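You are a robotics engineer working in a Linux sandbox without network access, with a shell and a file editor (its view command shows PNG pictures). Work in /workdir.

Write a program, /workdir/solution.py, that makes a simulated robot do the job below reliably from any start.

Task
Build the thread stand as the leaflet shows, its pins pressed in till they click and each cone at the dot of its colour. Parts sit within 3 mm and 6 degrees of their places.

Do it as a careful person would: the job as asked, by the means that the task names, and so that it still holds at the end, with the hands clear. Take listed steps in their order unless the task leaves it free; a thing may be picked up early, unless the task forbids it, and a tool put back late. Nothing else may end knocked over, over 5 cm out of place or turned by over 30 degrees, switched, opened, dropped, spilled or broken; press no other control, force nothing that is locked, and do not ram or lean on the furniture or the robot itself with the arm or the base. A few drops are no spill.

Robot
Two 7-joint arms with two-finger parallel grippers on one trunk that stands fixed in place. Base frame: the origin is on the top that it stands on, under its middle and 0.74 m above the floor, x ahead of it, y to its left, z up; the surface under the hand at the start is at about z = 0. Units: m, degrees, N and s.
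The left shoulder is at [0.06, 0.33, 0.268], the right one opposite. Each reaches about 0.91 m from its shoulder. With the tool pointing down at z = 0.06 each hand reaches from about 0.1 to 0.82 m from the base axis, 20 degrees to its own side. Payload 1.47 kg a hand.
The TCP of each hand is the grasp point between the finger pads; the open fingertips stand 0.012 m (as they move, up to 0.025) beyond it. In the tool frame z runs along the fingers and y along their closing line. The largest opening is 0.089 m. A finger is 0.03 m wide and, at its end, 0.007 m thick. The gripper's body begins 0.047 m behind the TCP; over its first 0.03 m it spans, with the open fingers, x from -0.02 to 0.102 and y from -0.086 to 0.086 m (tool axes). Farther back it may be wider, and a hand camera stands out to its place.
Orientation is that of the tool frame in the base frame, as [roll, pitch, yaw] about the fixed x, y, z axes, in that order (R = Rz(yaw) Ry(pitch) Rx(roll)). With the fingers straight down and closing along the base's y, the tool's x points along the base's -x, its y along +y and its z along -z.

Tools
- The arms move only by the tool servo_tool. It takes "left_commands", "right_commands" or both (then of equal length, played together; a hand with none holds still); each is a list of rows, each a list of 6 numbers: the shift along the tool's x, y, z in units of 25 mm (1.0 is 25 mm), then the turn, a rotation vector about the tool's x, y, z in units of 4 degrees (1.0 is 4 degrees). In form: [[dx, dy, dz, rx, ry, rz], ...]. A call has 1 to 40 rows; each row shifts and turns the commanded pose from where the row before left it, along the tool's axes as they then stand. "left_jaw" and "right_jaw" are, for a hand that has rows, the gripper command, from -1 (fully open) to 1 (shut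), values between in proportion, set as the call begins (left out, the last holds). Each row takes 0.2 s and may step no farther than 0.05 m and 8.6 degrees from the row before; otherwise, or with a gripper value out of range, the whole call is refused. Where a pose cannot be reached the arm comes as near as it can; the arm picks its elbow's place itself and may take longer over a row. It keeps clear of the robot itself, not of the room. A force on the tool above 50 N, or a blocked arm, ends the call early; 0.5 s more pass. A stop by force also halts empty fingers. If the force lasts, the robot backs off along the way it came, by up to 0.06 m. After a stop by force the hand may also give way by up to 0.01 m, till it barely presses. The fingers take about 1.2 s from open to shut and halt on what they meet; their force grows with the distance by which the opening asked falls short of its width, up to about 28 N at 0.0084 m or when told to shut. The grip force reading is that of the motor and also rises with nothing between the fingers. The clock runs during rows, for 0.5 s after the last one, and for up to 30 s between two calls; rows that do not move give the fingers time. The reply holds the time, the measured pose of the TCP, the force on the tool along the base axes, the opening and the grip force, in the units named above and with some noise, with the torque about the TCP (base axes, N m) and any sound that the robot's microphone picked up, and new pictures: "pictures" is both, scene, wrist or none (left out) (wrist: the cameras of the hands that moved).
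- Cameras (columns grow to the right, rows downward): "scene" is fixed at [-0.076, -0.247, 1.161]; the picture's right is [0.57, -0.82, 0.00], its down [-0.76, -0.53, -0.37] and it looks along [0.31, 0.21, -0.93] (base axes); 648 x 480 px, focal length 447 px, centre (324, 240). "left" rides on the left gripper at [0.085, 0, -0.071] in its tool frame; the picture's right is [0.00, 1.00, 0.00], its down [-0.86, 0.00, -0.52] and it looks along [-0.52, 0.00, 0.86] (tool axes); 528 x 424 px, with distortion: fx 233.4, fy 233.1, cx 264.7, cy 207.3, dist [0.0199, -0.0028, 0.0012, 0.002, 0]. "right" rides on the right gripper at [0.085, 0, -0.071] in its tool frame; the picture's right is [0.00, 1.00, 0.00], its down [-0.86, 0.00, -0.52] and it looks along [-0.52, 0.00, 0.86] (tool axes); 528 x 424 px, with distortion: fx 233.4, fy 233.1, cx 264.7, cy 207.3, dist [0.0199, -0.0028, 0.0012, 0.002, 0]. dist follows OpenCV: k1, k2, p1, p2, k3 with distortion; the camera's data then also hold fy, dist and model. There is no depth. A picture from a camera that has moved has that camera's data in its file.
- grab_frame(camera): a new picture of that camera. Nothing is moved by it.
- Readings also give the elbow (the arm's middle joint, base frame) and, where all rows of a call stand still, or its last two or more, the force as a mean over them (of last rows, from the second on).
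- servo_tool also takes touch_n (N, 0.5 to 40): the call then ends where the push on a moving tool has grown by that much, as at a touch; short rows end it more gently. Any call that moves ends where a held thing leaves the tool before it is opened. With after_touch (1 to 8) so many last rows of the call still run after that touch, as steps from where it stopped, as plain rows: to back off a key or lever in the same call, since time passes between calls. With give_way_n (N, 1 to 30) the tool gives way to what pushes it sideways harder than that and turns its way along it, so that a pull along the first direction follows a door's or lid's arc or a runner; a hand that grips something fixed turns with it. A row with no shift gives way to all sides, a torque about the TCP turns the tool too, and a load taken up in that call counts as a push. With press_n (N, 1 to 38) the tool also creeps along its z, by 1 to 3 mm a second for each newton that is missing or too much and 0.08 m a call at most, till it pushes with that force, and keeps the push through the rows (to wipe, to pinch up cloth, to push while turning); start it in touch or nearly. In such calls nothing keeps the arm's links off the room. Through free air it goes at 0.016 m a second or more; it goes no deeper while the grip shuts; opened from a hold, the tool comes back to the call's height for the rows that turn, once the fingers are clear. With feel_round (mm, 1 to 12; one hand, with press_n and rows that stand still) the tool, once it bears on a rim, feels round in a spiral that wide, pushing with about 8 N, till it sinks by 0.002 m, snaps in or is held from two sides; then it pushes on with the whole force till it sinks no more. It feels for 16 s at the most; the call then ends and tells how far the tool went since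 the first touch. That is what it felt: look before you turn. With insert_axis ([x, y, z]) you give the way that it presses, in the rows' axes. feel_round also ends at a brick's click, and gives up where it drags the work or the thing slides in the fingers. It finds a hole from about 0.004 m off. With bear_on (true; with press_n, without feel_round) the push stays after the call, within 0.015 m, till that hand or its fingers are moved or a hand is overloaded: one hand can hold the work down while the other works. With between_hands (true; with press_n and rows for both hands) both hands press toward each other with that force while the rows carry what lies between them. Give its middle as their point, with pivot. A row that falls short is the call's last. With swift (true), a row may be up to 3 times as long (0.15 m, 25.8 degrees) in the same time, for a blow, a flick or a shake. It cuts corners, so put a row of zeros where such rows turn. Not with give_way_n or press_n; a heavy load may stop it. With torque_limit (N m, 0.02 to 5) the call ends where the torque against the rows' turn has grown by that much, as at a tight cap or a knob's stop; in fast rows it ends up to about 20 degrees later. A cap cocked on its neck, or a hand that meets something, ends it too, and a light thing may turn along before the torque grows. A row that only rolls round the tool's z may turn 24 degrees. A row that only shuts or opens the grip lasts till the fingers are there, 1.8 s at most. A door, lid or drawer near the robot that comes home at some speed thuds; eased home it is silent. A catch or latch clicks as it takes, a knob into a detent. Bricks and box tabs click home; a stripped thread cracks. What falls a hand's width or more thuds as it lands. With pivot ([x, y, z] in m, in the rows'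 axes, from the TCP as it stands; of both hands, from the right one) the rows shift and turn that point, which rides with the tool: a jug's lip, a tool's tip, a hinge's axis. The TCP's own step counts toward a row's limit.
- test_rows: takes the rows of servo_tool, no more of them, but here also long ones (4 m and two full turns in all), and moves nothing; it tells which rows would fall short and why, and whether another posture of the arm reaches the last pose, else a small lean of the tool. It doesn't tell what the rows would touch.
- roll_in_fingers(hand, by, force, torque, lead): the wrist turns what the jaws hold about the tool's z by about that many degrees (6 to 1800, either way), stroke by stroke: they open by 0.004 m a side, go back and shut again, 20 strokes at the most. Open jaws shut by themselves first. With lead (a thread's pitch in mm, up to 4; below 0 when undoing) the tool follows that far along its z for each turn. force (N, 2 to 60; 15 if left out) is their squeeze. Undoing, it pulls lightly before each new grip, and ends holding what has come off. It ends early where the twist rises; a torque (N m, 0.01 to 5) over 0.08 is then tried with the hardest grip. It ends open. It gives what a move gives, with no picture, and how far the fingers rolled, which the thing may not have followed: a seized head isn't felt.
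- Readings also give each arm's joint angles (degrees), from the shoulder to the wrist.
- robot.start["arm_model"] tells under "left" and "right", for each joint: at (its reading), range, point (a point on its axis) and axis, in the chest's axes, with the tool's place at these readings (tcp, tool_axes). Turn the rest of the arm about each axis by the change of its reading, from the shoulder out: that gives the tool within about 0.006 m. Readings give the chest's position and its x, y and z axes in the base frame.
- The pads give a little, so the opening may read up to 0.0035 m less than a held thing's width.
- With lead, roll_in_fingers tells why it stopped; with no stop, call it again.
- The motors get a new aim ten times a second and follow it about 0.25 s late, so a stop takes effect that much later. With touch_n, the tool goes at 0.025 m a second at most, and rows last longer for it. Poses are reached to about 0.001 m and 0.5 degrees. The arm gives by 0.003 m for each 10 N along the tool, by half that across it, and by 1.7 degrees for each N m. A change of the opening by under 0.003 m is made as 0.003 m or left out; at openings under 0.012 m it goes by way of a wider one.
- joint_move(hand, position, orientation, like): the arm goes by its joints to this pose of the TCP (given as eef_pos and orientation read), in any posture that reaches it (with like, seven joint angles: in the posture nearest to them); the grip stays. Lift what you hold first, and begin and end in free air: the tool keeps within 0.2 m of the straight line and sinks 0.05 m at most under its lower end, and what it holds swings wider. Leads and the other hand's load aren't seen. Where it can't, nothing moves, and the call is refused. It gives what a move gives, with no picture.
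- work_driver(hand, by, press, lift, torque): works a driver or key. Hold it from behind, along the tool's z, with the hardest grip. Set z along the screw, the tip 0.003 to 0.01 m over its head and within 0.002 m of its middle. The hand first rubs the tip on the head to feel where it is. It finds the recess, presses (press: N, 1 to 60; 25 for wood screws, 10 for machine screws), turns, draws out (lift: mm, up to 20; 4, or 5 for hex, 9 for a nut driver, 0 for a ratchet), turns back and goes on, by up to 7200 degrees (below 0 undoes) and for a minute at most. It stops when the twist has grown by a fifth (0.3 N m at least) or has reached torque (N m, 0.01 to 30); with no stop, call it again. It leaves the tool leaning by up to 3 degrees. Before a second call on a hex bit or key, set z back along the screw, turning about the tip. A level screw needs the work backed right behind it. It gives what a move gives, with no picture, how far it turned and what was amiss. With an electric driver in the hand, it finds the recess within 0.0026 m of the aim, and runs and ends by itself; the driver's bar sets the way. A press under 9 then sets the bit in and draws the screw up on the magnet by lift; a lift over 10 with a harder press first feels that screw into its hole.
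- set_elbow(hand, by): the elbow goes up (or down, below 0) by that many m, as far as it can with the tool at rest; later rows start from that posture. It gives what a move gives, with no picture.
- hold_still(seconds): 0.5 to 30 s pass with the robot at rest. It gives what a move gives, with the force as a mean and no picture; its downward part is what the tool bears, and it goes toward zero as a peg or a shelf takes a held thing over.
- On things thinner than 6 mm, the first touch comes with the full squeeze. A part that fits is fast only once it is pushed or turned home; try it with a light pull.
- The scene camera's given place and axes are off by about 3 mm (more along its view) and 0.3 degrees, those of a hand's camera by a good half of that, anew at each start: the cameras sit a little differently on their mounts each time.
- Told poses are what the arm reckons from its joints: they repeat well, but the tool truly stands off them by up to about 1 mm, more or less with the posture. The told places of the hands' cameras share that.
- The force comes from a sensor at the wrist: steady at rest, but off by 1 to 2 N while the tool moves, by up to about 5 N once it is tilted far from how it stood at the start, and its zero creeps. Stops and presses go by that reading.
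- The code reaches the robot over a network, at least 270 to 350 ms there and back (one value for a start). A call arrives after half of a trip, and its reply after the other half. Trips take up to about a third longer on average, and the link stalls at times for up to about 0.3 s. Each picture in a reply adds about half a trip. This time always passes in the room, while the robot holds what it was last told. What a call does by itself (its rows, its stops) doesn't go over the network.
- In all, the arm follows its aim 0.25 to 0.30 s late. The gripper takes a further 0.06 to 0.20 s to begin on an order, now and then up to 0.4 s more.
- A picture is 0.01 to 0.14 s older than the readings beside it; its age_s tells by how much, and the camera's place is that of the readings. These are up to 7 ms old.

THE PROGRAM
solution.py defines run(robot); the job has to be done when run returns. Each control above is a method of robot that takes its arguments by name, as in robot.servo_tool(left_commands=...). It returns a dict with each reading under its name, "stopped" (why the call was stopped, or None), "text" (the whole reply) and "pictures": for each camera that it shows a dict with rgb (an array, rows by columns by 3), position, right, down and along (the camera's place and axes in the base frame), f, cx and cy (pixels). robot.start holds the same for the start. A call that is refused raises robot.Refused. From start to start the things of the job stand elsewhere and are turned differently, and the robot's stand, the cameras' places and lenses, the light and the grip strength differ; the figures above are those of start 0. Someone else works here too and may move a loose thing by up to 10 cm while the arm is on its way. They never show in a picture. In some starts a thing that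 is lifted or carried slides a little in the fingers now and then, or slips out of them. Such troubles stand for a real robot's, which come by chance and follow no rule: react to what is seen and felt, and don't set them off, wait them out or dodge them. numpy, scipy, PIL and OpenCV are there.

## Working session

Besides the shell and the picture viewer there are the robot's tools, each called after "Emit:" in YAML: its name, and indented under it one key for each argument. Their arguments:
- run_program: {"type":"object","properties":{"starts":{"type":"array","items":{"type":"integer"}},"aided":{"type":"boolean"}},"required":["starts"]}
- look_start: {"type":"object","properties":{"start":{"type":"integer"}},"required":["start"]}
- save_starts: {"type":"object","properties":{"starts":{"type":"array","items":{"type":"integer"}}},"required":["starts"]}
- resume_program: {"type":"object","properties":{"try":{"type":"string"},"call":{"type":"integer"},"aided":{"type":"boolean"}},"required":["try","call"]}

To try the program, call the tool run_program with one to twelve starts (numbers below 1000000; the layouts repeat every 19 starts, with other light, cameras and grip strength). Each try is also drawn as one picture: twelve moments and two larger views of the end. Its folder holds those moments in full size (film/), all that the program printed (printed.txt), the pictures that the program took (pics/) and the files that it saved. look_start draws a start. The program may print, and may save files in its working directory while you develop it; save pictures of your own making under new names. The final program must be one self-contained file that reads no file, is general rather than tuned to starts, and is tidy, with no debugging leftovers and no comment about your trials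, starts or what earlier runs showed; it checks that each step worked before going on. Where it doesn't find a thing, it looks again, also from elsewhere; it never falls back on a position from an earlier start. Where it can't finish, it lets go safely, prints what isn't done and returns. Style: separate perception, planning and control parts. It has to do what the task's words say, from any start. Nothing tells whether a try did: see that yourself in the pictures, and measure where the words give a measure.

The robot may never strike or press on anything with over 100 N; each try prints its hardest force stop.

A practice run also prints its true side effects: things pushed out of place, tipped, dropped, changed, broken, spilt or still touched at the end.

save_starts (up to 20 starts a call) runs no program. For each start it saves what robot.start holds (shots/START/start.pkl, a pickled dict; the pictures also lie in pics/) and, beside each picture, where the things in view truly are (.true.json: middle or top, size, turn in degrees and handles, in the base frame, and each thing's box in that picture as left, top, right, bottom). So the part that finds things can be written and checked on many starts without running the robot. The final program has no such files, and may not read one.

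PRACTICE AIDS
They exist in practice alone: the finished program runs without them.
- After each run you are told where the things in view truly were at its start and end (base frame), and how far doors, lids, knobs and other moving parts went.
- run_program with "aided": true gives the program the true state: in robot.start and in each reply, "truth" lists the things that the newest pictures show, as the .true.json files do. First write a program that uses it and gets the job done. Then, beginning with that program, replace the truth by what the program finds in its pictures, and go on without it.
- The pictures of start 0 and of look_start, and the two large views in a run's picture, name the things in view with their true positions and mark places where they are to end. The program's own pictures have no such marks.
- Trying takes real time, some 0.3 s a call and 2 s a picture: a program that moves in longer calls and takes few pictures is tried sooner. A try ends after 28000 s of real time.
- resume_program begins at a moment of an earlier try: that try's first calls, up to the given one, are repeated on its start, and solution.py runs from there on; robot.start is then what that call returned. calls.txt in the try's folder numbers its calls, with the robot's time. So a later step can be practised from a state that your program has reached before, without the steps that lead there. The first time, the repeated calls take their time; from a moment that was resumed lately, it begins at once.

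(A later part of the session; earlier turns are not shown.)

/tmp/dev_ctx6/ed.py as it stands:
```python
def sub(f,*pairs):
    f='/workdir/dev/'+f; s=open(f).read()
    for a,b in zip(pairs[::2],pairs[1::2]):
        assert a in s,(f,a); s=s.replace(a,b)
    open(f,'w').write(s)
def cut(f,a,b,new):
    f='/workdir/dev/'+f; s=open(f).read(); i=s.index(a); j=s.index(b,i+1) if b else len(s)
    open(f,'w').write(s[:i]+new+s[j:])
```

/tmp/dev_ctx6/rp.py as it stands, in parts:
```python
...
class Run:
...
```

```bash
cd /workdir/dev; cat p3c_find.py; cat p5b_crew.py
```

```text
# =====================================================================================
# Perception: finding things on the table
# =====================================================================================

RUN_ON = 0.6  # how much edges that run on past a rod's ends count against it


class TopView:
    """The edges of several pictures, laid onto level planes over a patch of the table."""

    def __init__(self, views, low, high, cell):
        self.views, self.cell = views, cell
        self.grid = np.stack(np.meshgrid(np.arange(low[0], high[0], cell), np.arange(low[1], high[1], cell),
                                         indexing="ij"), -1).astype(np.float32)
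        self._planes = {}

    def image_of(self, view, z):
        """A view's logarithmic colours on the plane at a height, and which cells it shows."""
        points = np.dstack([self.grid[::4, ::4], np.full(self.grid[::4, ::4].shape[:2], z)])
        sparse = np.dstack([view.project(points), unit(view.pose.p - points)[..., 2]]).astype(np.float32)
        rows, columns = np.indices(self.grid.shape[:2], np.float32) / 4
        u, v, steepness = cv2.split(cv2.remap(sparse, columns, rows, cv2.INTER_LINEAR, borderMode=cv2.BORDER_REPLICATE))
        seen = (cv2.remap(view.clear, u, v, cv2.INTER_NEAREST) > 0) & (steepness > 0.5)
        blur = 0.4 * self.cell * view.focal[0] / max(view.pose.p[2] - z, 0.05)
        return cv2.remap(cv2.GaussianBlur(np.log(view.rgb + 20), (0, 0), blur), u, v, cv2.INTER_LINEAR), seen

    def _edges_of(self, view, z):
        image, seen = self.image_of(view, z)
        image = cv2.GaussianBlur(image, (0, 0), 0.7)
        gx, gy = cv2.Sobel(image, cv2.CV_32F, 0, 1, scale=1 / 8), cv2.Sobel(image, cv2.CV_32F, 1, 0, scale=1 / 8)
        xx, yy, xy = (cv2.transform(product, np.full((1, 3), 1 / 3)) for product in (gx * gx, gy * gy, gx * gy))
        energy = xx + yy + np.float32(0.015 ** 2)
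        planes = [(xx - yy) / energy, 2 * xy / energy]
        for tone in (BRIGHT, WARM):
            sx, sy = cv2.transform(gx, tone[None]), cv2.transform(gy, tone[None])
            length = np.sqrt(sx * sx + sy * sy + np.float32(0.025 ** 2))
            planes += [sx / length, sy / length]
        return np.stack(planes + [np.ones_like(energy)]) * seen

    def planes(self, z):
        """Doubled edge direction, slope of brightness and slope of warmth at a height, as means over the views."""
        level = round(z / 0.0045)
        if level not in self._planes:
            total = sum(self._edges_of(view, 0.0045 * level) for view in self.views)
            self._planes[level] = total[:-1] / np.maximum(total[-1], 1)
        return self._planes[level]

    def scores(self, outline, most=56):
        """How well the outline, seen from above, fits with its origin over each cell."""
        points, along, outward, visible = outline.seen_from(vec(0, 0, 10))
        chosen = np.flatnonzero(visible & (np.abs(along[:, 2]) < 0.5))
        chosen = chosen[np.linspace(0, len(chosen) - 1, min(most, len(chosen))).round().astype(int)]
        total = np.zeros(self.grid.shape[:2], np.float32)
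        for k in chosen:
            normal = unit(vec(along[k, 1], -along[k, 0]))
            nx, ny = normal if normal @ outward[k, :2] > 0 else -normal
            bright, warm = outline.tone[k] @ BRIGHT, outline.tone[k] @ WARM
            weights = (0, 0, -bright * nx, -bright * ny, -warm * nx, -warm * ny) if outline.tone[k].any() else (
                nx * nx - ny * ny, 2 * nx * ny)
            shift = np.round(points[k, :2] / self.cell).astype(int)
            source, target = (tuple(slice(max(s * d, 0), max(size + min(s * d, 0), 0))
                                    for d, size in zip(shift, total.shape)) for s in (1, -1))
            for plane, weight in zip(self.planes(points[k, 2]), weights):
                if abs(weight) > 0.01 and total[target].size:
                    cv2.scaleAdd(plane[source], weight, total[target], total[target])
        return total / len(chosen)

    def peaks(self, kind, poses, count):
        """The best places of a kind of thing that stands in one of the poses, shifted over the patch."""
        best, which = np.full(self.grid.shape[:2], -1, np.float32), np.zeros(self.grid.shape[:2], int)
        for index, pose in enumerate(poses):
            score = self.scores(kind.outline.moved(pose))
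            if kind.beyond:
                score -= RUN_ON * np.maximum(self.scores(kind.beyond.moved(pose)), 0)
            which[score > best] = index
            best = np.maximum(best, score)
        tops = np.argwhere((best == ndimage.maximum_filter(best, 7)) & (best > 0.2))
        tops = tops[np.argsort(-best[tuple(tops.T)])[:count]]
        return [poses[which[i, j]].shifted(vec(*self.grid[i, j], 0)) for i, j in tops]


def headings_for(kind, rest):
    """The turns about the vertical under which a thing at rest has to be looked for."""
    if kind.is_round and rest != "lying":
        return [0.0]
    span = {BASE: 2 * np.pi, HOLDER: 2 * np.pi, CONE: 2 * np.pi}.get(kind, 2 * np.pi if rest == "on edge" else np.pi)
    turns = np.arange(0, span, 2.5 * kind.cell / kind.half_length)
    return turns[turns < 0.9] - 0.45 if kind in (PIN_BOARD, CONE_BOARD) else turns


def frame_of(thing):
    """A level frame in a resting thing's middle, with x along a lying one."""
    x, y, _ = thing.pose.R @ thing.kind.rests.get(thing.rest, Pose()).R[0]
    return Pose(thing.middle, rot_z(np.arctan2(y, x)))


def laid_flat(thing, level):
    """The thing as it rests if nothing but one level bears it."""
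    pose = Pose(R=frame_of(thing).R) @ thing.kind.rests[thing.rest]
    shift = thing.middle - pose @ vec(0, 0, thing.kind.height / 2)
    return replace(thing, pose=pose.shifted(vec(*shift[:2], level)))


def play_of(thing, shift, rise, tilt):
    """Prior spread of a resting thing's pose in its frame; a round one does not turn about its axis."""
    play = vec(shift, shift, rise, tilt, tilt, shift / thing.kind.half_length)
    if thing.kind.is_round:
        play[3 if thing.rest == "lying" else 5] = 0
    return play


def refit(views, thing, shift, rise=0.0005, screens=(), outline=None, tilt=0.0):
    """The thing, fitted to the views from where it is thought to be."""
    depth = min(norm(view.pose.p - thing.middle) for view in views)
    reaches = np.geomspace(np.clip(1.5 * shift * views[0].focal[0] / depth, 2, 10), 1.5, 3)
    fit = fit_outline(views, outline or thing.kind.outline, thing.pose, play_of(thing, shift, rise, tilt),
                      frame_of(thing), reaches, screens)
    return replace(thing, pose=fit.pose, support=fit.support, seen=fit.seen)


def shifts(size):
    return [vec(x, y, 0, 0, 0, 0) * size for x, y in ((0, 0), (1, 0), (-1, 0), (0, 1), (0, -1))]


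def tilts(angle, rise=0.0):
    return [np.roll(start, 3) + vec(0, 0, rise * start.any(), 0, 0, 0) for start in shifts(angle)]


def likeliest(favourite, rivals, margin):
    """The favourite among some fits, unless a rival has that much more support."""
    return max([favourite, *rivals], key=lambda thing: thing.support + margin * (thing is favourite))


def refit_widely(views, thing, frame, play, starts, screens=()):
    """Fits a thing that may have slid or tipped, from several `starts` (changes about `frame`).

    The first start is the likeliest; another has to fit clearly better."""
    fits = [fit_outline(views, thing.kind.outline, nudged(thing.pose, start, frame), play, frame, (4, 3, 2, 1.5),
                        screens) for start in starts if not start[play == 0].any()]
    best = max(fits, key=lambda fit: fit.seen * (fit.support - 0.3 + 0.08 * (fit is fits[0])))
    return replace(thing, pose=best.pose, support=best.support, seen=best.seen)


def refit_held(views, thing, frame):
    """Fits a held part, which can only slide and turn between the pads; `frame` has the tool's axes there.

    A pin that was found lying may be the other way round."""
    lengthwise, play = frame.R.T @ thing.pose.axis, vec(0.0012, 0.0008, 0.002, 0.01, 0.04, 0.01)
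    starts = [vec(*(slide * lengthwise), 0, turn, 0)
              for slide in (0, -0.005, 0.005) for turn in (0, -0.1, 0.1, -0.23, 0.23)]
    best = refit_widely(views, thing, frame, play, starts)
    if thing.kind is PIN and thing.rest == "lying":
        best = likeliest(best, [refit_widely(views, best.end_for_end(), frame, play, starts[:1])], 0.04)
    return best


def candidates(views, kind, rest, low, high, count):
    """Rough places where a thing of this kind may rest in a patch of the table."""
    top = TopView(views, low - kind.half_length, high + kind.half_length, kind.cell)
    level = 0.0045 if kind.height else 0.0
    poses = [Pose((0, 0, level), rot_z(turn)) @ kind.rests[rest] for turn in headings_for(kind, rest)]
    found = [Thing(kind, pose.raised(-level), rest) for pose in top.peaks(kind, poses, 2 * count)]
    return [thing for thing in found if (low < thing.middle[:2]).all() and (thing.middle[:2] < high).all()][:count]


def shine_of(image):
    """How well a pin along the rows fits at each cell (1 mm): a grey shine between two dark rims, that ends with it."""
    image = cv2.blur(image, (7, 1))
    bright, warm, is_seen = image[..., 0], image[..., 1], image[..., 2] > 0.99
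    rims = np.where(is_seen, bright, np.float32(99))
    shine = np.clip((bright - np.maximum(np.roll(rims, 4, 0), np.roll(rims, -4, 0))) / 0.1, 0, 1)
    shine *= is_seen & (warm < 0.17)
    ends = cv2.blur(shine, (21, 1))
    return cv2.blur(shine, (81, 1)) - RUN_ON * np.maximum(np.roll(ends, 63, 1), np.roll(ends, -63, 1))


def lying_pins(view, centre, radius):
    """Rough places of pins that lie around a point, with their shine as their support."""
    top = TopView([view], centre[:2] - radius - 0.06, centre[:2] + radius + 0.06, 0.001)
    image, seen = top.image_of(view, 0.009)
    image = np.dstack([(image - np.log(view.tint)) @ np.column_stack([BRIGHT, WARM]), seen]).astype(np.float32)
    middle = (np.array(image.shape[1::-1]) - 1) / 2
    for turn in range(0, 180, 3):
        matrix = cv2.getRotationMatrix2D(middle.tolist(), turn, 1)
        score = shine_of(cv2.warpAffine(image, matrix, image.shape[1::-1]))
        for row, column in np.argwhere((score == cv2.dilate(score, np.ones((7, 61)))) & (score > 0.25)):
            y, x = cv2.invertAffineTransform(matrix) @ vec(column, row, 1) * 0.001 + top.grid[0, 0, ::-1]
            pose = Pose((x, y, 0.0045), rot_z(np.radians(90 - turn))) @ PIN.rests["lying"]
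            yield Thing(PIN, pose, "lying", float(score[row, column]))


def lying_masts(view, centre, radius):
    """Rough places of a mast that lies around a point."""
    for rest in MAST.rests:
        for guess in candidates([view], MAST, rest, centre[:2] - radius, centre[:2] + radius, 5):
            yield less_run_on([view], refit([view], replace(guess, pose=guess.pose.raised(0.0045)), 0.004))


def less_run_on(views, rod, screens=()):
    """The rod, with less support as far as its edges run on past either end."""
    beyond = rod.kind.beyond
    ends = [support_of(views, beyond[side * beyond.point[:, 2] > 0], rod.pose, screens) for side in (-1, 1)]
    return replace(rod, support=rod.support - RUN_ON * max(max(end.support - 0.2, 0) for end in ends))


def crossed(sightings):
    """The rod behind two (view, rod) sightings, each of which is right but for its distance; None if there is none."""
    eyes, rods = [view.pose.p for view, _ in sightings], [rod for _, rod in sightings]
    sights = [rod.middle - eye for eye, rod in zip(eyes, rods)]
    normals = [unit(np.cross(rod.pose.axis, sight)) for sight, rod in zip(sights, rods)]
    axis = np.cross(*normals)
    if norm(axis) < 0.3:
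        return None
    middles = [eyes[i] + sights[i] * (normals[k] @ (eyes[k] - eyes[i])) / (normals[k] @ sights[i])
               for i, k in ((0, 1), (1, 0))]
    axis = unit(axis * (axis @ rods[0].pose.axis))
    if norm(middles[0] - middles[1]) > 0.025 or abs(axis[2]) > 0.6:
        return None
    turn = rot_between(rods[0].pose.axis, axis) @ rods[0].pose.R
    return replace(rods[0], pose=Pose(np.mean(middles, 0) - axis * rods[0].kind.height / 2, turn))


def ways_to_lie(rod):
    """A lying rod in each of the ways that look alike from afar: turned, or slid along itself."""
    if rod.kind is PIN:
        turned = rod.end_for_end()
    else:
        other, = (rest for rest in rod.kind.rests if rest != rod.rest)
        turned = replace(rod, pose=rod.pose @ Pose(R=rod.kind.rests[rod.rest].R.T @ rod.kind.rests[other].R), rest=other)
    return [replace(way, pose=way.pose @ Pose(slide * EZ)) for way in (rod, turned)
            for slide in (0, -0.004, 0.004, -0.008, 0.008, -0.012, 0.012)]


def hue_gap(a, b):
    return np.abs((a - b + 180) % 360 - 180)


def colours_of(views, surface, pose):
    """The colours of a surface's points, wherever a view shows them."""
    colours = [np.zeros((0, 3))]
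    for view in views:
        points, _, _, visible = surface.seen_from(pose.inv() @ view.pose.p)
        points = (pose @ points)[visible]
        points = points[view.shows(points)]
        if len(points):
            colours.append(view.colours(view.project(points)) / view.tint)
    return np.concatenate(colours).astype(np.float32)


def hue_of(colours, least_saturation):
    """The hue (degrees) that most of the colours share, or None."""
    if len(colours) < 5:
        return None
    hues, saturations, _ = cv2.cvtColor(np.maximum(colours, 0)[None], cv2.COLOR_RGB2HSV)[0].T
    alike = (hue_gap(hues[:, None], hues) < 15) & (saturations > least_saturation)
    best = np.argmax(alike.sum(1))
    return float(hues[best]) if alike[best].mean() > 0.55 else None


# =====================================================================================
# Control: both arms in the scene
# =====================================================================================

ALL_HEADINGS = range(0, 360, 30)
NO_SPHERES = np.zeros((0, 4))
ELBOW_ROOM = 0.04  # between the two arms
LOW_AIR = block((0.12, -1, -1), (1, 1, 0.055))  # where a part may lie that has not been found yet


class Crew:
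    """Takes the arms to where they are needed, clear of the scene and of each other."""

    def __init__(self, robot, scene):
        readings = dict(robot.start)
        self.arms = [Arm(robot, hand, readings) for hand in HANDS]
        self.scene = scene
        self.unseen = []
        self.tried = []
        self.random = np.random.default_rng(0)

    def other(self, arm):
        return self.arms[arm is self.arms[0]]

    def nearest_first(self, point):
        return sorted(self.arms, key=lambda arm: norm(point[:2] - SHOULDER[arm.hand][:2]))

    def space(self, arm, spheres, near=(), avoided=()):
        """The room for an arm beside some spheres. Its hand may pass close by the things `near`."""
        scene, shoulder = self.scene, drum(0.085, 0, 0.34, SHOULDER[self.other(arm).hand][:2])
        solids = scene.solids(*near) + scene.furniture + self.unseen + UNKNOWN_ROOM + HEAD_POST + COLUMNS + [shoulder]
        close = scene.supports() + [solid for thing in near for solid in scene.in_place(thing).solids]
        return Space(arm.hand, solids + list(avoided), close, spheres)

    def plan(self, arm, strokes, near=(), beside=NO_SPHERES, least=0.002):
        """The best of the strokes, or None. Those like one that has just been tried count as worse."""
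        def wariness(pose):
            return 1.5 * sum(hand == arm.hand and norm(pose.p - before.p) < 0.03 and pose.turn_to(before) < 35
                             for hand, before in self.tried)

        strokes = [replace(stroke, cost=stroke.cost + wariness(stroke.work)) for stroke in strokes]
        return best_stroke(self.space(arm, beside, near), strokes, arm.q, least)

    def travel(self, arm, posture):
        for attempt in range(5):
            if postures_alike(arm.hand, arm.q, posture):
                return
            space = self.space(arm, self.other(arm).spheres(), avoided=[LOW_AIR])
            path = PathFinder(space, arm.hull(), arm.q, posture, self.random).find(attempt < 2)
            if path and all(arm.swing_to(q) for a, b in zip(path, path[1:])
                            for q in split_for_joint_move(arm.hand, a, b)):
                return
            if not path and attempt:
                break
        raise Stuck(f"the {arm.hand} arm finds no way")

    def begin(self, arm, stroke, near=()):
        """Takes the arm to the beginning of a stroke, and makes sure that it can run it from there."""
        self.tried.append((arm.hand, stroke.work))
        self.make_room(arm, stroke)
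        self.travel(arm, stroke.postures[0])
        space = self.space(arm, self.other(arm).spheres(), near)
        if np.isinf(run_along(space, stroke.poses, stroke.tool, arm.q[None], caution=0.0)[0][0]):
            raise Stuck(f"the {arm.hand} arm has come to a posture that does not serve")

    def make_room(self, arm, stroke):
        """Takes the other arm, if it is free, out of this one's way to a stroke, or else at least off the stroke."""
        other = self.other(arm)
        for count in () if other.held else (6, 1):
            postures = [*np.linspace(stroke.postures[0], arm.q, count, endpoint=False), stroke.postures[1]]
            zone = np.vstack([arm_spheres(arm.hand, q, arm.hull())[::2] for q in postures])
            if gap_between(other.spheres(), zone) > ELBOW_ROOM:
                return
            if self.park(other, stroke.work.p, zone + vec(0, 0, 0, ELBOW_ROOM)):
                return

    def park(self, arm, busy, zone=NO_SPHERES):
        beside = np.vstack([zone, self.other(arm).spheres()])
        stroke = self.plan(arm, parking_strokes(arm.hand, arm.hull(), busy), beside=beside, least=0.02)
        return stroke is not None and self.manages(arm, stroke)

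    def withdraw(self, arm):
        """Parks an arm away from the base, once it is known where things stand."""
        if BASE in self.scene.fixtures:
            self.park(arm, self.scene.base.p)

    def manages(self, arm, stroke):
        """Takes a free arm to the beginning of a stroke if there is a way."""
        try:
            self.travel(arm, stroke.postures[0])
        except Stuck:
            self.tried.append((arm.hand, stroke.work))
            return False
        return True

    def can_run(self, arm, stroke, near):
        """Whether the hand alone is clear of everything all along a stroke."""
        return self.space(arm, NO_SPHERES, near).tool_gap(samples_along(stroke.poses), stroke.tool) > -0.001

    def rise(self):
        """Lifts any hand that is down among the things straight up, until it is clear of them."""
        for arm in self.arms:
            hull = moved_spheres(arm.pose, arm.hull())
            lowest = (hull @ vec(0, 0, 1, -1)).min()
            for lift in np.arange(0, 0.25, 0.02):
                room = self.scene.room_at(hull[:, :3] + lift * EZ) - hull[:, 3]
                if lowest + lift > CEILING - 0.02 and room.min() > 0.01:
                    break
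            if lift:
                arm.feel_to(arm.aim.raised(lift), 20)

    # ---- looking

    def view(self, arm):
        """The hand camera's latest picture."""
        spheres = np.vstack([each.spheres(loaded=False) for each in self.arms])
        return View(arm.readings["pictures"][arm.hand], spheres, arm.mount, arm.tint)

    def look(self, arm, target=None, **options):
        """Comes to rest, at `target` if given, and takes a picture."""
        arm.move(target or arm.aim, wait=1, pictures="wrist", **options)
        return self.view(arm)

    def look_at(self, arm, point, distance, headings=ALL_HEADINGS, leans=(28, 10)):
        """A view of a point from above by a free hand, or None if it cannot get to one."""
        strokes = [stroke for k, lean in enumerate(leans) for stroke in
                   viewing_strokes(point, distance, headings, lean, hand_spheres(FULL_OPENING), 1.5 * k)]
        other = self.other(arm)
        stroke = self.plan(arm, strokes, beside=other.spheres() if other.held else NO_SPHERES, least=0.012)
        if stroke is None:
            return None
        self.make_room(arm, stroke)
        return self.look(arm, opening=FULL_OPENING) if self.manages(arm, stroke) else None

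    def view_of(self, point, distance, headings, leans):
        """A view of a point by the nearer free hand or else by the other; None if neither gets to one."""
        arms = (arm for arm in self.nearest_first(point) if not arm.held)
        return next(filter(None, (self.look_at(arm, point, distance, headings, leans) for arm in arms)), None)

    def views_of(self, point, offsets, distance=0.34):
        """Views of places around a point, by the nearer free hand or else by the other."""
        for arm in self.nearest_first(point):
            views = [] if arm.held else [self.look_at(arm, point + vec(*offset, 0), distance) for offset in offsets]
            if any(views):
                return [view for view in views if view]
        return []

    def post_watcher(self, arm, point, stroke, screens):
        """Sets the other hand to watch a point at which this one runs a stroke; None if it cannot."""
        watcher, hull = self.other(arm), arm.spheres(loaded=False)
        busy = np.vstack([arm.spheres()] + [arm_spheres(arm.hand, q, stroke.tool) for q in stroke.postures]
                         + [moved_spheres(pose, stroke.tool) for pose in stroke.poses])
        targets = point + np.outer([0, 0.015, 0.03], EZ)

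        def is_hidden(eye):
            return hidden_by(screens, eye, targets).any() or behind_spheres(hull, eye, targets).any()

        strokes = watching_strokes(point, arm.pose @ CAMERA_AT, is_hidden, watcher.hull())
        for _ in range(2):
            post = self.plan(watcher, strokes, beside=busy + vec(0, 0, 0, 0.012), least=0.015)
            if post and self.manages(watcher, post):
                return watcher
        return None
```

```bash
cd /workdir/dev; cat rp.py cs.py evc.py ed.py tr.sh; cat x4.py
```

```text
"""offline helpers: from rp import *"""
import sys,pickle,time,json,glob,os,re; sys.path.insert(0,'/workdir/dev')
import final
from final import *
from mont import mont,lab
np.set_printoptions(suppress=True,linewidth=170,precision=2)
class Run:
    class Refused(Exception): pass
    def __init__(s,name):
        s.dir=glob.glob(f'/workdir/runs/{name}*')[0] if not os.path.isdir(f'/workdir/runs/{name}') else f'/workdir/runs/{name}'
        s.log=pickle.load(open(s.dir+'/log.pkl','rb')); s.i=0; s.stop=10**9
        files=sorted(glob.glob(s.dir+'/pics/*.png'),key=lambda f:int(os.path.basename(f).split('_')[0])); s.files={}
        for cam in ('left','right','scene'):
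            F=[f for f in files if f.endswith(cam+'.png')]
            N=[i for i,(n,k,r) in enumerate(s.log) if isinstance(r,dict) and cam in r['pictures']]
            s.files.update({(i,cam):f for i,f in zip(N,F)})
        s.start=s.reply(0); s.text=open(s.dir+('/trace.txt' if os.path.exists(s.dir+'/trace.txt') else '/printed.txt')).read()
        s.mounts={}
        for n,p,r in re.findall(r'#(\d+) fit_mount \d views \[([^\]]*)\] \[([^\]]*)\]',s.text):
            s.mounts[list(s.log[int(n)][2]['pictures'])[0]]=Pose(np.array(p.split(),float)/1e3,rot_of(np.array(r.split(),float)/1e3))
    def reply(s,i):
        r=dict(s.log[i][2]); r['pictures']={c:dict(p,rgb=cv2.imread(s.files[i,c])[...,::-1]) for c,p in r['pictures'].items()}; return r
    def shots(s,a=0,b=10**9): return [i for (i,c) in sorted(s.files) if a<=i<=b and c!='scene']
    def crew(s,i):
        class R: start=s.reply(i)
        return Crew(R,Scene())
    def view(s,i,cam=None):
        c=s.crew(i); P=c.arms[0].readings['pictures']; cam=cam or list(P)[0]
        a=c.arms[cam=="right"]; a.mount=s.mounts.get(cam); return c.view(a)
    def truth(s,i):
        T=s.log[i][2].get('truth') or []
        return T.get('things',T) if isinstance(T,dict) else T
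    def _next(s,n,k):
        s.i+=1
        if s.i>s.stop or s.i>=len(s.log): raise StopIteration
        assert s.log[s.i][0]==n,(s.i,n,s.log[s.i][0])
        if isinstance(s.log[s.i][2],str): raise s.Refused(s.log[s.i][2])
        return s.reply(s.i)
    def servo_tool(s,**k): return s._next('servo_tool',k)
    def joint_move(s,**k): return s._next('joint_move',k)
    def builder(s,stop):
        """replay up to call `stop`; returns the Builder"""
        s.i=0; s.stop=stop; B=[]; init=Builder.__init__
        def i2(b,r): init(b,r); B.append(b)
        Builder.__init__=i2
        import io,contextlib
        try:
            with contextlib.redirect_stdout(io.StringIO()): run(s)
        except StopIteration: pass
        except RuntimeError: pass
        Builder.__init__=init
        return B[0]
def show(v,items=(),c=None,r=(100,90),sc=3,gam=0.75):
    c=v.project(items[0][1].p if c is None else c) if (items or c is not None) else vec(264,212)
    c=np.clip(c,r,np.array([v.width,v.height])-r).astype(int); o=c-r
    im=cv2.resize(v.rgb[o[1]:o[1]+2*r[1],o[0]:o[0]+2*r[0],::-1],None,fx=sc,fy=sc,interpolation=cv2.INTER_CUBIC)
    im=np.ascontiguousarray((255*(np.clip(im,0,255)/255)**gam).astype(np.uint8))
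    for ol,pose,col in items:
        P,_,_,vis=ol.seen_from(pose.inv()@v.pose.p); W=pose@P; vis=vis&v.shows(W)
        for uv in v.project(W[vis]): cv2.circle(im,tuple((((uv-o+0.5)*sc-0.5)*8).round().astype(int).tolist()),8,col,-1,cv2.LINE_AA,3)
    return im
def full(R,i,sc=1): 
    p=list(R.reply(i)['pictures'].values())[0]['rgb'][...,::-1]
    return lab(cv2.resize(p,None,fx=sc,fy=sc,interpolation=cv2.INTER_AREA),i)
from rp import *
KINDS={k.name:k for k in (PIN,PAD,HOLDER,CONE,MAST,GUIDE,BASE,PIN_BOARD,CONE_BOARD)}
def th(d): return Thing(KINDS[d['kind']],Pose(d['p'],d['R']),d['rest'],d['support'],100,d['hue'])
def scene_of(st,s=None):
    s=s or Scene(); s.fixtures={t.kind:t for t in map(th,st['fixtures'])}; s.loose=list(map(th,st['loose'])); s.built=list(map(th,st['built'])); s.dot_hues=st['hues']
    s.furniture=[Solid(Pose(p,R),h,c) for p,R,h,c in st['furniture']][:4]
    for p,R,h,c in st['furniture'][4:]:
        if abs(h[2]-.0485)<1e-4 and R[2,2]>.99: s.loose.append(Thing(PIN,Pose(p-vec(0,0,.0485)),IN_SLOT,1.,100))
    return s
_runs={}
def run_of(name): 
    if name not in _runs: _runs[name]=Run(name)
    return _runs[name]
def views_of(name,e):
    V=[]
    for i,hand,p,R,tint in e['views']:
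        c=run_of(name).crew(i); a=c.arms[hand=='right']; a.mount=Pose(p,R); a.tint=tint; V.append(c.view(a))
    return V
def cases(what,pat='*'):
    return [(os.path.basename(f)[:-4],e) for f in sorted(glob.glob(f'/workdir/cases/{pat}.pkl')) for e in pickle.load(open(f,'rb')) if e['what']==what]
def cheat_of(e):
    T=[d for d in e['after']['loose'] if d['kind']==e['kind'] and d['support']==.8]
    return th(T[-1]) if T else None
def hover_views(name,e):
    V=views_of(name,e)
    for v,(p,R) in zip(V,e['cams']): v.pose=Pose(p,R)
    return V
from cs import *
def detail(s,V,hint):
    kind,screens=hint.kind,s.screens()
    S=[(v,r) for v in V for r in s.hints(v,kind,hint.middle,.04)[:2]]
    rods=[r for r in map(crossed,itertools.combinations(S,2)) if r]
    fits=[refit(V,w,.003,.003,screens,tilt=.05) for r in rods for w in ways_to_lie(r)]
    print('   sightings',[(V.index(v),(r.middle*1e3).round().tolist(),round(r.support,2)) for v,r in S])
    print('   fits',[((f.middle*1e3).round().tolist(),round(f.support,2)) for f in fits])
    if fits:
        b=s._settled(V,max(fits,key=lambda f:f.support),screens); print('   best',b.middle*1e3,round(b.support,2),round(less_run_on(V,b,screens).support,2),round(overlap(b,s.supports())*1e3,1)); return b
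def sub(f,*pairs):
    f='/workdir/dev/'+f; s=open(f).read()
    for a,b in zip(pairs[::2],pairs[1::2]):
        if a not in s: print('!! NOT FOUND',f[13:],repr(a[:70]))
        s=s.replace(a,b)
    open(f,'w').write(s)
def cut(f,a,b,new):
    f='/workdir/dev/'+f; s=open(f).read()
    try: i=s.index(a); j=s.index(b,i+1) if b else len(s)
    except ValueError: print('!! CUT FAILED',f[13:],a[:40],b); open('/tmp/cut_failed.txt','w').write(new); return
    open(f,'w').write(s[:i]+new+s[j:])
grep -v "sight_base\|begin \|post_watcher\|^  File\|^    \|^Trace\|^$\|^During\|truth #[0-9]* \[\]\| spot \|REFUSED\|<run_path>" /workdir/runs/$1/trace.txt | sed 's/^   \. //; s/spool //g; s/ (stopped in.*//; s/overlocking //' | cut -c1-${2:-130}
# ---- fault injection 4: natural-like slips at a high rate
_P={PIN:.4,PAD:.15,HOLDER:.2,CONE:.2,MAST:.7,GUIDE:.6}
_st={'mode':None,'n':0}
def _drop(arm,why):
    k={arm.hand+'_commands':[[0.]*6]*3}; w=arm.opening; r=arm.robot
    print('   . INJECT',_now(),why,arm.held.kind.name,arm.load.middle*1e3)
    r.servo_tool(**k,**{arm.hand+'_jaw':1-2*min(max(w+.007,arm.grip.hold.width+.004),.0889)/.0889})
    rep=r.servo_tool(**k,**{arm.hand+'_jaw':1-2*min(w+.012,.0889)/.0889}); arm.readings.update(rep); raise Slipped(arm)
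_co=Builder.carry_out
def _carry(b,step): _st['n']=0; return _co(b,step)
Builder.carry_out=_carry
_take0=Handler.take
def _take(h,arm,stroke,thing):
    m=None
    if _rng.uniform()<_P[thing.kind]*(1 if _st['n']==0 else .25):
        m=_rng.choice(['lift','station','way','slide'],p=[.45,.25,.15,.15] if thing.kind in SLOTS and thing.rest==IN_SLOT else [.55,.28,.17,0])
    _st['n']+=1; _st['mode']=m; return _take0(h,arm,stroke,thing)
Handler.take=_take
_close0=Handler.close_on
def _close(h,arm,thing,grip):
    import sys
    m=_st['mode'] if sys._getframe(1).f_code.co_name=='take' else None
    if m=='slide':
        d=_rng.uniform(.6,1)*(thing.kind.height-.004-grip.hold.point[2]); arm.move(arm.aim.raised(d)); thing.pose=thing.pose.raised(d); print('   . INJECT',_now(),'slide',round(d*1e3))
    _close0(h,arm,thing,grip)
    if m=='lift':
        h.scene.loose.remove(thing); arm.move(pick_stroke(thing,grip).poses[1].toward(pick_stroke(thing,grip).poses[2],_rng.uniform(.1,1)),step=.02)
        try: _drop(arm,'lift')
        except Slipped as e: raise _Late(e)
class _Late(Exception): pass
Handler.close_on=_close
def _take2(*a):
    try: return _take(*a)
    except _Late as e: raise e.args[0]
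Handler.take=_take2
_sw=Arm.swing_to
def _swing(a,q):
    if a.held and _st['mode']=='way':
        _st['mode']=None; _sw(a,a.q+(q-a.q)*_rng.uniform(.1,1)); _drop(a,'way')
    return _sw(a,q)
Arm.swing_to=_swing
_al=Builder.align
def _align(b,arm,w,step,seat):
    if _st['mode']=='station':
        _st['mode']=None; arm.move(arm.aim.raised(-_rng.uniform(0,.026)),step=.01); _drop(arm,'station')
    return _al(b,arm,w,step,seat)
Builder.align=_align
_run0=_run
def _run(robot):
    global _rng
    _rng=np.random.default_rng(int(1e4*abs(robot.start['right_eef_pos'][1]+robot.start['left_eef_pos'][0]))+int(robot.start['pictures']['scene']['f']*100))
    _run0(robot)
```

```bash
cd /workdir; sh dev/tr.sh 020_start103 170 | tail -25; echo; sh dev/tr.sh 020_start111 190 | grep -n -i "pin\|feel_round\|press" | head -50; cat dev/trace.py | head -70
```

```text
#154 feel_to 20N left 0.2 z 0.1988 F[-0.6, 0.1, -1.0] w0.0087 click
#155 feel_to 20N left -0.6 z 0.1508 F[0.0, -0.1, -0.1] w0.0888
#158 feel_to 5N left 9.1 z 0.0833 F[-0.2, 0.6, 1.2] w0.0087 click
#159 feel_to 20N left -0.4 z 0.2037 F[-0.6, 0.1, -1.0] w0.0087 click
#159 gauge hold [ 0.   0.1 54.4]
pin 3: the left hand did not get where it should
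#163 feel_to 20N left 0.1 z 0.1988 F[-0.6, 0.2, -0.9] w0.0087 click
#165 feel_to 5N left 8.9 z 0.0802 F[-0.5, 0.4, 0.3] w0.0087 click
#166 feel_to 20N left 0.0 z 0.2002 F[-0.8, 0.2, -1.1] w0.0087 click
#166 gauge hold [ 0.   0.1 51.3]
pin 3: the left hand did not get where it should
#170 feel_to 20N left -0.4 z 0.1994 F[-0.8, 0.2, -1.1] w0.0087 click
#172 feel_to 5N left 17.0 z 0.0852 F[-0.1, 0.7, 0.1] w0.0087 click
#173 feel_to 20N left 0.3 z 0.2049 F[-0.6, 0.2, -0.7] w0.0087 click
#173 gauge hold [ 0.   0.1 56.3]
pin 3: the left hand did not get where it should
#177 feel_to 20N left -0.6 z 0.1977 F[-0.7, 0.7, -0.7] w0.0087 click
#179 feel_to 5N left 6.7 z 0.0799 F[-0.6, 0.3, 0.1] w0.0087 click
#180 feel_to 20N left -0.3 z 0.2002 F[-0.6, 0.4, -0.9] w0.0087 click
#180 gauge hold [ 0.   0.1 51. ]
pin 3: the left hand did not get where it should
#184 feel_to 20N left 0.2 z 0.1968 F[-0.7, 0.2, -0.7] w0.0087 click
Giving up: 10 attempts at the pin 3 have failed. Not done: pin 3, pin 4, felt pad 1, felt pad 2, felt pad 3, felt pad 4, cone holder 1, cone holder 2, cone holder 3, cone
#187 feel_to 3N left 0.1 z 0.0384 F[-1.4, -0.2, -0.3] w0.0087 click
#190 put_down [300.7 274.1  30.3]

1:#0 spot_fixture pin board [367.3 168.9   0. ]
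6:#29 adjust_board pin board [365.6 165.1   0. ]
8:#37 sight pin/in [500.9  63.5  57.3] s0.92/32 d [ 0.3 -1.  -0.2] up1.00
9:#38 sight pin/in [500.5  63.2  57. ] s0.92/64 d [-0.4 -0.3 -0.3] up1.00
11:#39 take pin/in [498.7  62.2  56.5] s0.91/31 d [-1.8 -1.  -0.6]
13:INJECT #41 lift pin [501.4  63.5 172.3]
14:pin 1: the pin has slipped out of the left hand
15:#50 sight pin/as [501.5  63.3  57.2] s0.86/32 d [ 0.5 -0.4 -0.1] up1.00
16:#51 sight pin/as [501.5  63.   56.8] s0.86/64 d [ 0.1 -0.3 -0.5] up1.00
18:#52 take pin/as [501.7  62.3  56.6] s0.88/32 d [ 0.2 -0.6 -0.2]
23:#68 refit_held pin d[1.7 0.7 0.2] r[ 0.3  0.1 -0. ] foot[ 1.8  0.6 -0.2] s0.84/136
25:#72 feel_round the left tool went since the first touch: [-0.0006, 0.0001, -0.0045] | heard: snap | stopped in row 3 (left hand): it sank and bears again, or is held from
26:#75 sight_built pin 2v d[-1.7  1.5 -1.9] tilt 3.2 s0.75/102
27:pin 1: done
28:#77 sight pin/in [501.4 130.4  57.5] s0.93/32 d [ 0.8 -1.1  0. ] up1.00
29:#78 sight pin/in [501.5 130.   57.3] s0.91/64 d [ 0.  -0.4 -0.2] up1.00
31:#79 take pin/in [501.6 128.8  56.8] s0.89/31 d [ 0.2 -1.2 -0.6]
33:INJECT #82 way pin [445.7 -29.9 200.9]
34:pin 2: the pin has slipped out of the left hand
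35:#95 confirm 2v hint pin/ly [413.9 -71.8   9. ] s0.98/0 -> pin/ly [411.2 -75.7   4.5] s0.62/102
36:#97 sight pin/ly [412.  -74.2   4.5] s0.45/56 d [0.8 1.5 0. ] up0.00
37:#98 sight pin/ly [412.5 -73.9   4.5] s0.43/112 d [0.5 0.3 0. ] up0.01
39:#99 take pin/ly [411.7 -75.5   4.5] s0.69/56 d [-0.9 -1.5 -0. ]
41:#105 refit_held pin d[ 2.4 -0.5 -0.7] r[0.  0.8 1.7] foot[ 0.  -2.3 -1. ] s0.64/59
48:#133 refit_held pin d[-2.1 -0.3 54.1] r[  0.  178.7   0. ] foot[-0.1  0.8 96.5] s0.80/176
49:pin 2: it has slid too far in the fingers
52:#144 refit_held pin d[ 0.5  0.4 -0.9] r[-0.7  0.4 -0. ] foot[0.1 1.  0. ] s0.52/73
59:#168 refit_held pin d[-0.8  0.9 -0.4] r[ 0.1  1.1 -0.1] foot[ 1.3 -0.5  0.8] s0.82/203
62:#175 sight_built pin 2v d[-0.   0.2  0.8] tilt 2.7 s0.84/100
63:pin 2: done
64:#178 sight pin/in [501.4 198.1  57.6] s0.78/32 d [ 0.7 -0.4  0.1] up1.00
65:#179 sight pin/in [501.9 197.8  57.5] s0.79/64 d [ 0.6 -0.4 -0.1] up1.00
67:#180 take pin/in [502.5 197.8  57.2] s0.89/31 d [ 0.6  0.  -0.3]
69:#192 refit_held pin d[0.6 1.1 0.4] r[-0.2 -0.3 -0. ] foot[ 1.2  0.5 -0.4] s0.72/145
72:#199 sight_built pin 2v d[-2.1 -0.  -2.2] tilt 0.2 s0.80/102
73:pin 3: done
74:#201 sight pin/in [501.5 265.5  57.5] s0.85/32 d [ 0.8 -0.1  0. ] up1.00 TRUE[-0.5 -0.5 -0.5] t0
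75:#202 sight pin/in [501.6 265.3  57.2] s0.85/64 d [ 0.1 -0.1 -0.3] up1.00 TRUE[-0.6 -0.3 -0.2] t0
77:#203 take pin/in [503.1 264.3  56.7] s0.96/30 d [ 1.5 -1.1 -0.5]
79:#215 refit_held pin d[0.5 0.7 0.3] r[-0.4 -0.4 -0. ] foot[ 1.   0.2 -0.3] s0.74/142 TRUE[-0.6  0.8  0.9] t0
81:#219 feel_round the left tool went since the first touch: [0.0015, 0.0034, -0.0047]
82:pin 4: the pin does not go in
88:pin 4: the base is not where it was
95:pin 4: the base is nowhere to be seen
97:pin 4: the pin has slipped out of the left hand
99:pin 4: done
np.set_printoptions(suppress=True,linewidth=160,precision=1)
def _wrap(owner,name,show):
    f=getattr(owner,name) if not isinstance(owner,dict) else owner[name]
    def g(*a,**k):
        r=f(*a,**k)
        try:
            m=show(r,*a,**k)
            if m: print('   .',_now(),name,m)
        except Exception as e: print('   . show',name,repr(e))
        return r
    if isinstance(owner,dict): owner[name]=g
    else: setattr(owner,name,g)
_R=[None]
_init=_Rec.__init__
def _i(s,r): _init(s,r); _R[0]=s
_Rec.__init__=_i
def _now(): return f'#{len(_R[0].log)-1}'
def _true(name,p,r=0.04):
    T=[e[2] for e in _R[0].log if isinstance(e[2],dict)][-1].get('truth') or []; T=T.get('things',T) if isinstance(T,dict) else T
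    T=[t for t in T if t['name'].endswith(name) and norm(p-t['centre'])<r]
    return min(T,key=lambda t:norm(p-t['centre'])) if T else None
def _tt(t):
    T=_true(t.kind.name,t.middle); return f" TRUE{(T['centre']-t.middle)*1e3} t{T['tilt']}" if T else ''
def _t(t): return f'{t.kind.name}/{t.rest[:2]} {t.middle*1e3} s{t.support:.2f}/{t.seen}'
_wrap(globals(),'fit_mount',lambda r,v,*a: f'{len(v)} views {r[0].p*1e3} {rotvec_of(r[0].R)*1e3} s{r[1].support:.2f} base {r[1].pose.p*1e3}')
_wrap(Scene,'spot',lambda r,s,v,kind,*a: '; '.join(_t(t) for t in s.loose if t.kind is kind))
_wrap(Scene,'spot_fixture',lambda r,s,v,kind,*a: f'{kind.name} {r and s.fixtures[kind].pose.p*1e3}')
_wrap(Scene,'sight_base',lambda r,s,*a: f'{(s.base.inv()@r.pose.p)*1e3} s{r.support:.2f}/{r.seen}')
_wrap(Scene,'sight_top',lambda r,s,*a: f'{r*1e3}')
_wrap(Scene,'sight_built',lambda r,s,v,t: f'{t.kind.name} {len(v)}v d{(r.middle-t.middle)*1e3} tilt {angle_between(r.pose.axis,EZ):.1f} s{r.support:.2f}/{r.seen}'+_tt(t.placed(s.base)))
_wrap(Arm,'feel_to',lambda r,a,t,f,*x,**k: f'{f}N left {r*1e3:.1f} z {a.pose.p[2]:.4f} F{a.readings[a.hand+"_force"]} w{a.opening}'+' click'*a.heard_click)
_wrap(Arm,'feel_round',lambda r,a,*x: ' | '.join(l[:70] for l in a.readings['text'].splitlines() if 'since' in l or l.startswith(('stopped','heard'))))
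_wrap(Handler,'close_on',lambda r,b,a,t,g: f'{a.hand} w{a.opening} g{a.readings[a.hand+"_grip_force"]} lean {g.lean:.0f} hold {np.array(g.hold.point)*1e3} play {g.play}')
_wrap(Handler,'hand_over',lambda r,b,a: f'{a.hand} {r}')
_wrap(Handler,'put_down',lambda r,b,a: f'{b.survey.lost[-1][1]*1e3}')
_wrap(Crew,'post_watcher',lambda r,c,a,p,*x: f'{(r.pose@CAMERA_AT-p)*1e3 if r else None}')
_wrap(Crew,'begin',lambda r,c,a,s,*x: f'{a.hand} cost {s.cost:.1f} q{np.degrees(a.q).round()}')
def _held(r,v,t,fr,*a):
    d=fr.inv()@r.pose@t.pose.inv()@fr
    return f'{t.kind.name} d{d.p*1e3} r{np.degrees(rotvec_of(d.R))} foot{(r.pose.p-t.pose.p)*1e3} s{r.support:.2f}/{r.seen}'+_tt(r)
_wrap(globals(),'refit_held',_held)
_refit=refit
def refit(views,thing,*a,**k):
    import sys
    r=_refit(views,thing,*a,**k); n=sys._getframe(1).f_code.co_name
    if n in ('take',): print('   .',_now(),n,_t(r),'d',(r.middle-thing.middle)*1e3)
    return r
_sl=Scene.sight_loose
def _sl2(s,v,t,*a):
    import sys
    r=_sl(s,v,t,*a)
    if sys._getframe(1).f_code.co_name=='sight': print('   .',_now(),'sight',_t(r),'d',(r.middle-t.middle)*1e3,f'up{r.pose.axis[2]:.2f}'+_tt(r))
    return r
Scene.sight_loose=_sl2
_wrap(Scene,'confirm',lambda r,s,v,h: len(v)>1 and f'{len(v)}v hint {_t(h)} -> '+(_t(s.loose[-1] if s.loose[-1].rest in h.kind.rests else max([t for t in s.loose if t.kind is h.kind and t.rest in h.kind.rests],key=lambda t:t.support)) if r else 'no'))
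_wrap(Builder,'gauge',lambda r,b,a,s: f'hold {np.array(a.grip.hold.point)*1e3}')
_wrap(Handler,'shove',lambda r,b,t: _t(t))
_wrap(Scene,'adjust_board',lambda r,s,v,k: f'{k.name} {s.fixtures[k].pose.p*1e3}')
_wrap(Builder,'has_fallen_into_place',lambda r,*a: r and 'yes')
```

```bash
cd /workdir/dev; ./py <<'E'
from rp import *
R=Run('020_start111')
for i in range(215,226):
    n,k,r=R.log[i]
    if not isinstance(r,dict): print(i,n,r); continue
    h='left'
    rows=k.get('left_commands'); 
    print(i,n,{a:b for a,b in k.items() if 'commands' not in a and a not in('like',)}, len(rows or []), (np.sum(rows,0)[:3]*25).round(1) if rows else '', np.array(r['left_eef_pos'])*1e3, r['left_force'], r['left_opening'], r['stopped'], [l for l in r['text'].splitlines() if l.startswith('heard') or 'since' in l])
print(R.log[219][2]['text'][:1500])
R=Run('020_start103')
for i in range(128,166):
    n,k,r=R.log[i]
    if not isinstance(r,dict): print(i,n,r); continue
    rows=k.get('left_commands'); 
    if i<141 or i>153: print(i,n,{a:b for a,b in k.items() if 'commands' not in a and a not in('like','orientation','hand')}, len(rows or []), (np.sum(rows,0)[:3]*25).round(1) if rows else '', np.array(r['left_eef_pos'])*1e3, r['left_force'], r['left_opening'], (r['stopped'] or '')[:50], [l for l in r['text'].splitlines() if l.startswith('heard') or 'since' in l])
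E
```

```text
215 servo_tool {'pictures': 'wrist'} 0  [266.9 -37.7 107.2] [0.6, -0.6, -0.4] 0.0088 None []
216 servo_tool {} 1 [-0.5 -0.6  1.1] [266.1 -38.5 106.1] [0.7, -0.1, -0.5] 0.0088 None []
217 servo_tool {} 1 [-0.1  0.1 10. ] [265.9 -38.5  95.9] [0.9, -0.3, -0.8] 0.0088 None []
218 servo_tool {'touch_n': 5} 7 [-0.1  0.1 18. ] [266.1 -38.1  88.1] [1.5, -1.3, -4.0] 0.0088 stopped in row 5 (left hand): the force on the tool changed by as much as was asked; the commanded pose now lies on the row's line, as far along as the tool got []
219 servo_tool {'press_n': 10, 'feel_round': 4, 'insert_axis': [-0.003490651415223733, 0.003490630148980682, 0.9999878153526977]} 3 [0. 0. 0.] [267.9 -35.2  81.7] [0.1, -0.4, 5.1] 0.0088 None ['the left tool went since the first touch: [0.0015, 0.0034, -0.0047]']
220 servo_tool {'touch_n': 20} 24 [   1.9   -4.2 -119.9] [266.5 -33.2 198.8] [0.6, -1.8, -13.3] 0.0088 None []
221 servo_tool {'touch_n': 20} 0  [266.3 -33.1 198.7] [0.5, -2.1, -12.8] 0.0088 None []
222 joint_move {'hand': 'left', 'position': [0.24050062551473236, -0.03543037240181868, 0.20957923845381365], 'orientation': [-179.62624034165015, -0.4081000894881945, 54.75329441068373]} 0  [240.4 -34.5 209.8] [1.8, -0.1, -11.7] 0.0092 None []
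223 servo_tool {'touch_n': 5} 36 [ -1.    0.9 140. ] [240.6 -33.5 166.6] [1.8, 1.7, -9.3] 0.0088 stopped in row 13 (left hand): the force on the tool changed by as much as was asked; the commanded pose now lies on the row's line, as far along as the tool got []
224 servo_tool {'touch_n': 20} 24 [   0.2   -0.6 -120. ] [240.3 -35.9 285.5] [1.3, -1.3, -14.7] 0.0092 None []
225 joint_move {'hand': 'left', 'position': [0.2662159844641022, -0.03825843650625366, 0.29460046123245276], 'orientation': [-179.62624246762866, -0.4081103490215596, 54.75329754359243]} 0  [266.1 -38.3 294.3] [1.1, -1.7, -14.6] 0.0092 None []
time: 548.1
left_eef_pos: [0.2679, -0.0352, 0.0817]
left_orientation: [-178.0, -0.9, 94.3]
left_force: [0.1, -0.4, 5.1]
left_mean force: [-0.31, -1.38, 7.17]
left_wrist_torque: [0.15, 0.18, -0.03]
left_opening: 0.0088
left_grip_force: 28.1
left_joint angles: [-41.6, -32.5, 99.5, 133.8, 44.5, 51.9, 121.7]
left_elbow: [-0.029, 0.1821, 0.51]
right_eef_pos: [0.3793, -0.1269, 0.1286]
right_orientation: [180.0, 25.0, -89.9]
right_force: [-0.3, -0.3, 0.0]
right_mean force: [-0.35, -0.25, 0.17]
right_wrist_torque: [0.04, -0.08, -0.03]
right_opening: 0.0267
right_grip_force: 0.2
right_joint angles: [22.3, -13.2, 1.6, 152.3, 40.4, 37.3, 81.9]
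right_elbow: [0.045, -0.3347, 0.565]
left joints allow a turn about the tool's z of: [320.0, -60.0]
the left tool went since the first touch: [0.0015, 0.0034, -0.0047]
chest position: [-0.0, -0.0001, 0.268]
chest axes: [[1.0, 0.0, 0.0], [0.0, 1.0, 0.0], [0.0, 0.0, 1.0]]
128 servo_tool {'touch_n': 20} 4 [  0.   -0.1 -20. ] [240.7 101.9 197.9] [-0.3, -0.1, -1.1] 0.0087  []
129 joint_move {'position': [0.23206694763852742, 0.07710092525756122, 0.20869987048445116]} 0  [232.3  76.7 208.9] [-0.6, 0.2, -0.9] 0.0087  []
130 servo_tool {'touch_n': 5} 36 [  0.  -0. 140.] [232.1  77.5  80.5] [-0.6, 0.2, 0.5] 0.0087 stopped in row 35 (left hand): the force on the to []
131 servo_tool {'touch_n': 20} 24 [  -0.2    0.2 -120. ] [231.9  77.3 200.4] [-0.6, -0.2, -0.9] 0.0087  []
132 joint_move {'position': [0.24058312336263016, 0.10166760857782307, 0.2085007726941517]} 0  [240.5 101.8 209. ] [-0.5, -0.3, -0.7] 0.0087  []
133 servo_tool {'pictures': 'wrist'} 2 [0. 0. 0.] [240.6 101.6 209. ] [-0.6, -0.4, -0.6] 0.0087  []
134 servo_tool {'touch_n': 5} 6 [ 0.1 -0.1 76.7] [240.8 101.3 177.1] [-0.4, 0.1, 0.1] 0.0087 stopped in row 4 (left hand): the force on the too []
135 servo_tool {'touch_n': 20} 4 [  0.  -0. -20.] [240.3 101.7 197.4] [-0.4, 0.0, -0.9] 0.0087  []
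136 joint_move {'position': [0.24963791766011312, 0.12595475936231723, 0.20850076797664469]} 0  [249.6 126.  208.6] [-0.3, -0.2, -0.7] 0.0087  []
137 servo_tool {'touch_n': 5} 36 [  0.  -0. 140.] [250.  125.4  79.9] [-0.8, 0.0, 0.4] 0.0087 stopped in row 35 (left hand): the force on the to []
138 servo_tool {'touch_n': 20} 24 [   0.     0.2 -120. ] [249.6 126.1 200.4] [-0.4, 0.0, -0.8] 0.0087  []
139 joint_move {'position': [0.24047263862593424, 0.10180942009607778, 0.20789996092796428]} 0  [240.6 101.7 207.7] [-0.3, 0.0, -0.9] 0.0087  []
140 servo_tool {'pictures': 'wrist'} 2 [0. 0. 0.] [240.5 101.6 207.7] [-0.3, -0.1, -0.7] 0.0087  []
154 servo_tool {'touch_n': 20} 12 [ -0.1   0.  -60. ] [240.4 102.5 198.8] [-0.6, 0.1, -1.0] 0.0087  []
155 servo_tool {'touch_n': 20} 0  [240.4 102.4 198.6] [-0.4, 0.1, -0.9] 0.0087  []
156 joint_move {'position': [0.39828934348292705, -0.45312725159724077, 0.388]} 0  [240.3 102.5 198.6] [-0.4, 0.1, -0.9] 0.0087  []
157 joint_move {'position': [0.24939955578520426, 0.1266923169554417, 0.21420144957628323]} 0  [249.  126.5 214. ] [-0.6, 0.2, -0.9] 0.0087  []
158 servo_tool {'touch_n': 5} 36 [ -0.  -0. 140.] [250.  126.5  83.3] [-0.2, 0.6, 1.2] 0.0087 stopped in row 36 (left hand): the force on the to []
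159 servo_tool {'touch_n': 20} 24 [  -0.2   -1.5 -120. ] [248.2 124.8 203.7] [-0.6, 0.1, -1.0] 0.0087  []
160 joint_move {'position': [0.240576088007533, 0.10197603616102904, 0.21130643774170618]} 0  [241.1 102.3 211.5] [-0.6, 0.0, -0.8] 0.0087  []
161 servo_tool {'pictures': 'wrist'} 2 [0. 0. 0.] [240.7 102.2 211.2] [-0.4, 0.1, -0.7] 0.0087  []
162 servo_tool {'touch_n': 5} 6 [ 0.   0.2 77.2] [241.3 102.2 138.9] [0.4, 1.0, 0.8] 0.0087 stopped in row 6 (left hand): the force on the too []
163 servo_tool {'touch_n': 20} 12 [ -0.1   0.2 -60. ] [240.2 102.2 198.8] [-0.6, 0.2, -0.9] 0.0087  []
164 joint_move {'position': [0.2493683011182992, 0.12635160334894532, 0.2113064333374036]} 0  [249.1 126.4 211.4] [-0.7, 0.2, -1.0] 0.0087  []
165 servo_tool {'touch_n': 5} 36 [  0.  -0. 140.] [250.  126.1  80.2] [-0.5, 0.4, 0.3] 0.0087 stopped in row 36 (left hand): the force on the to []
```

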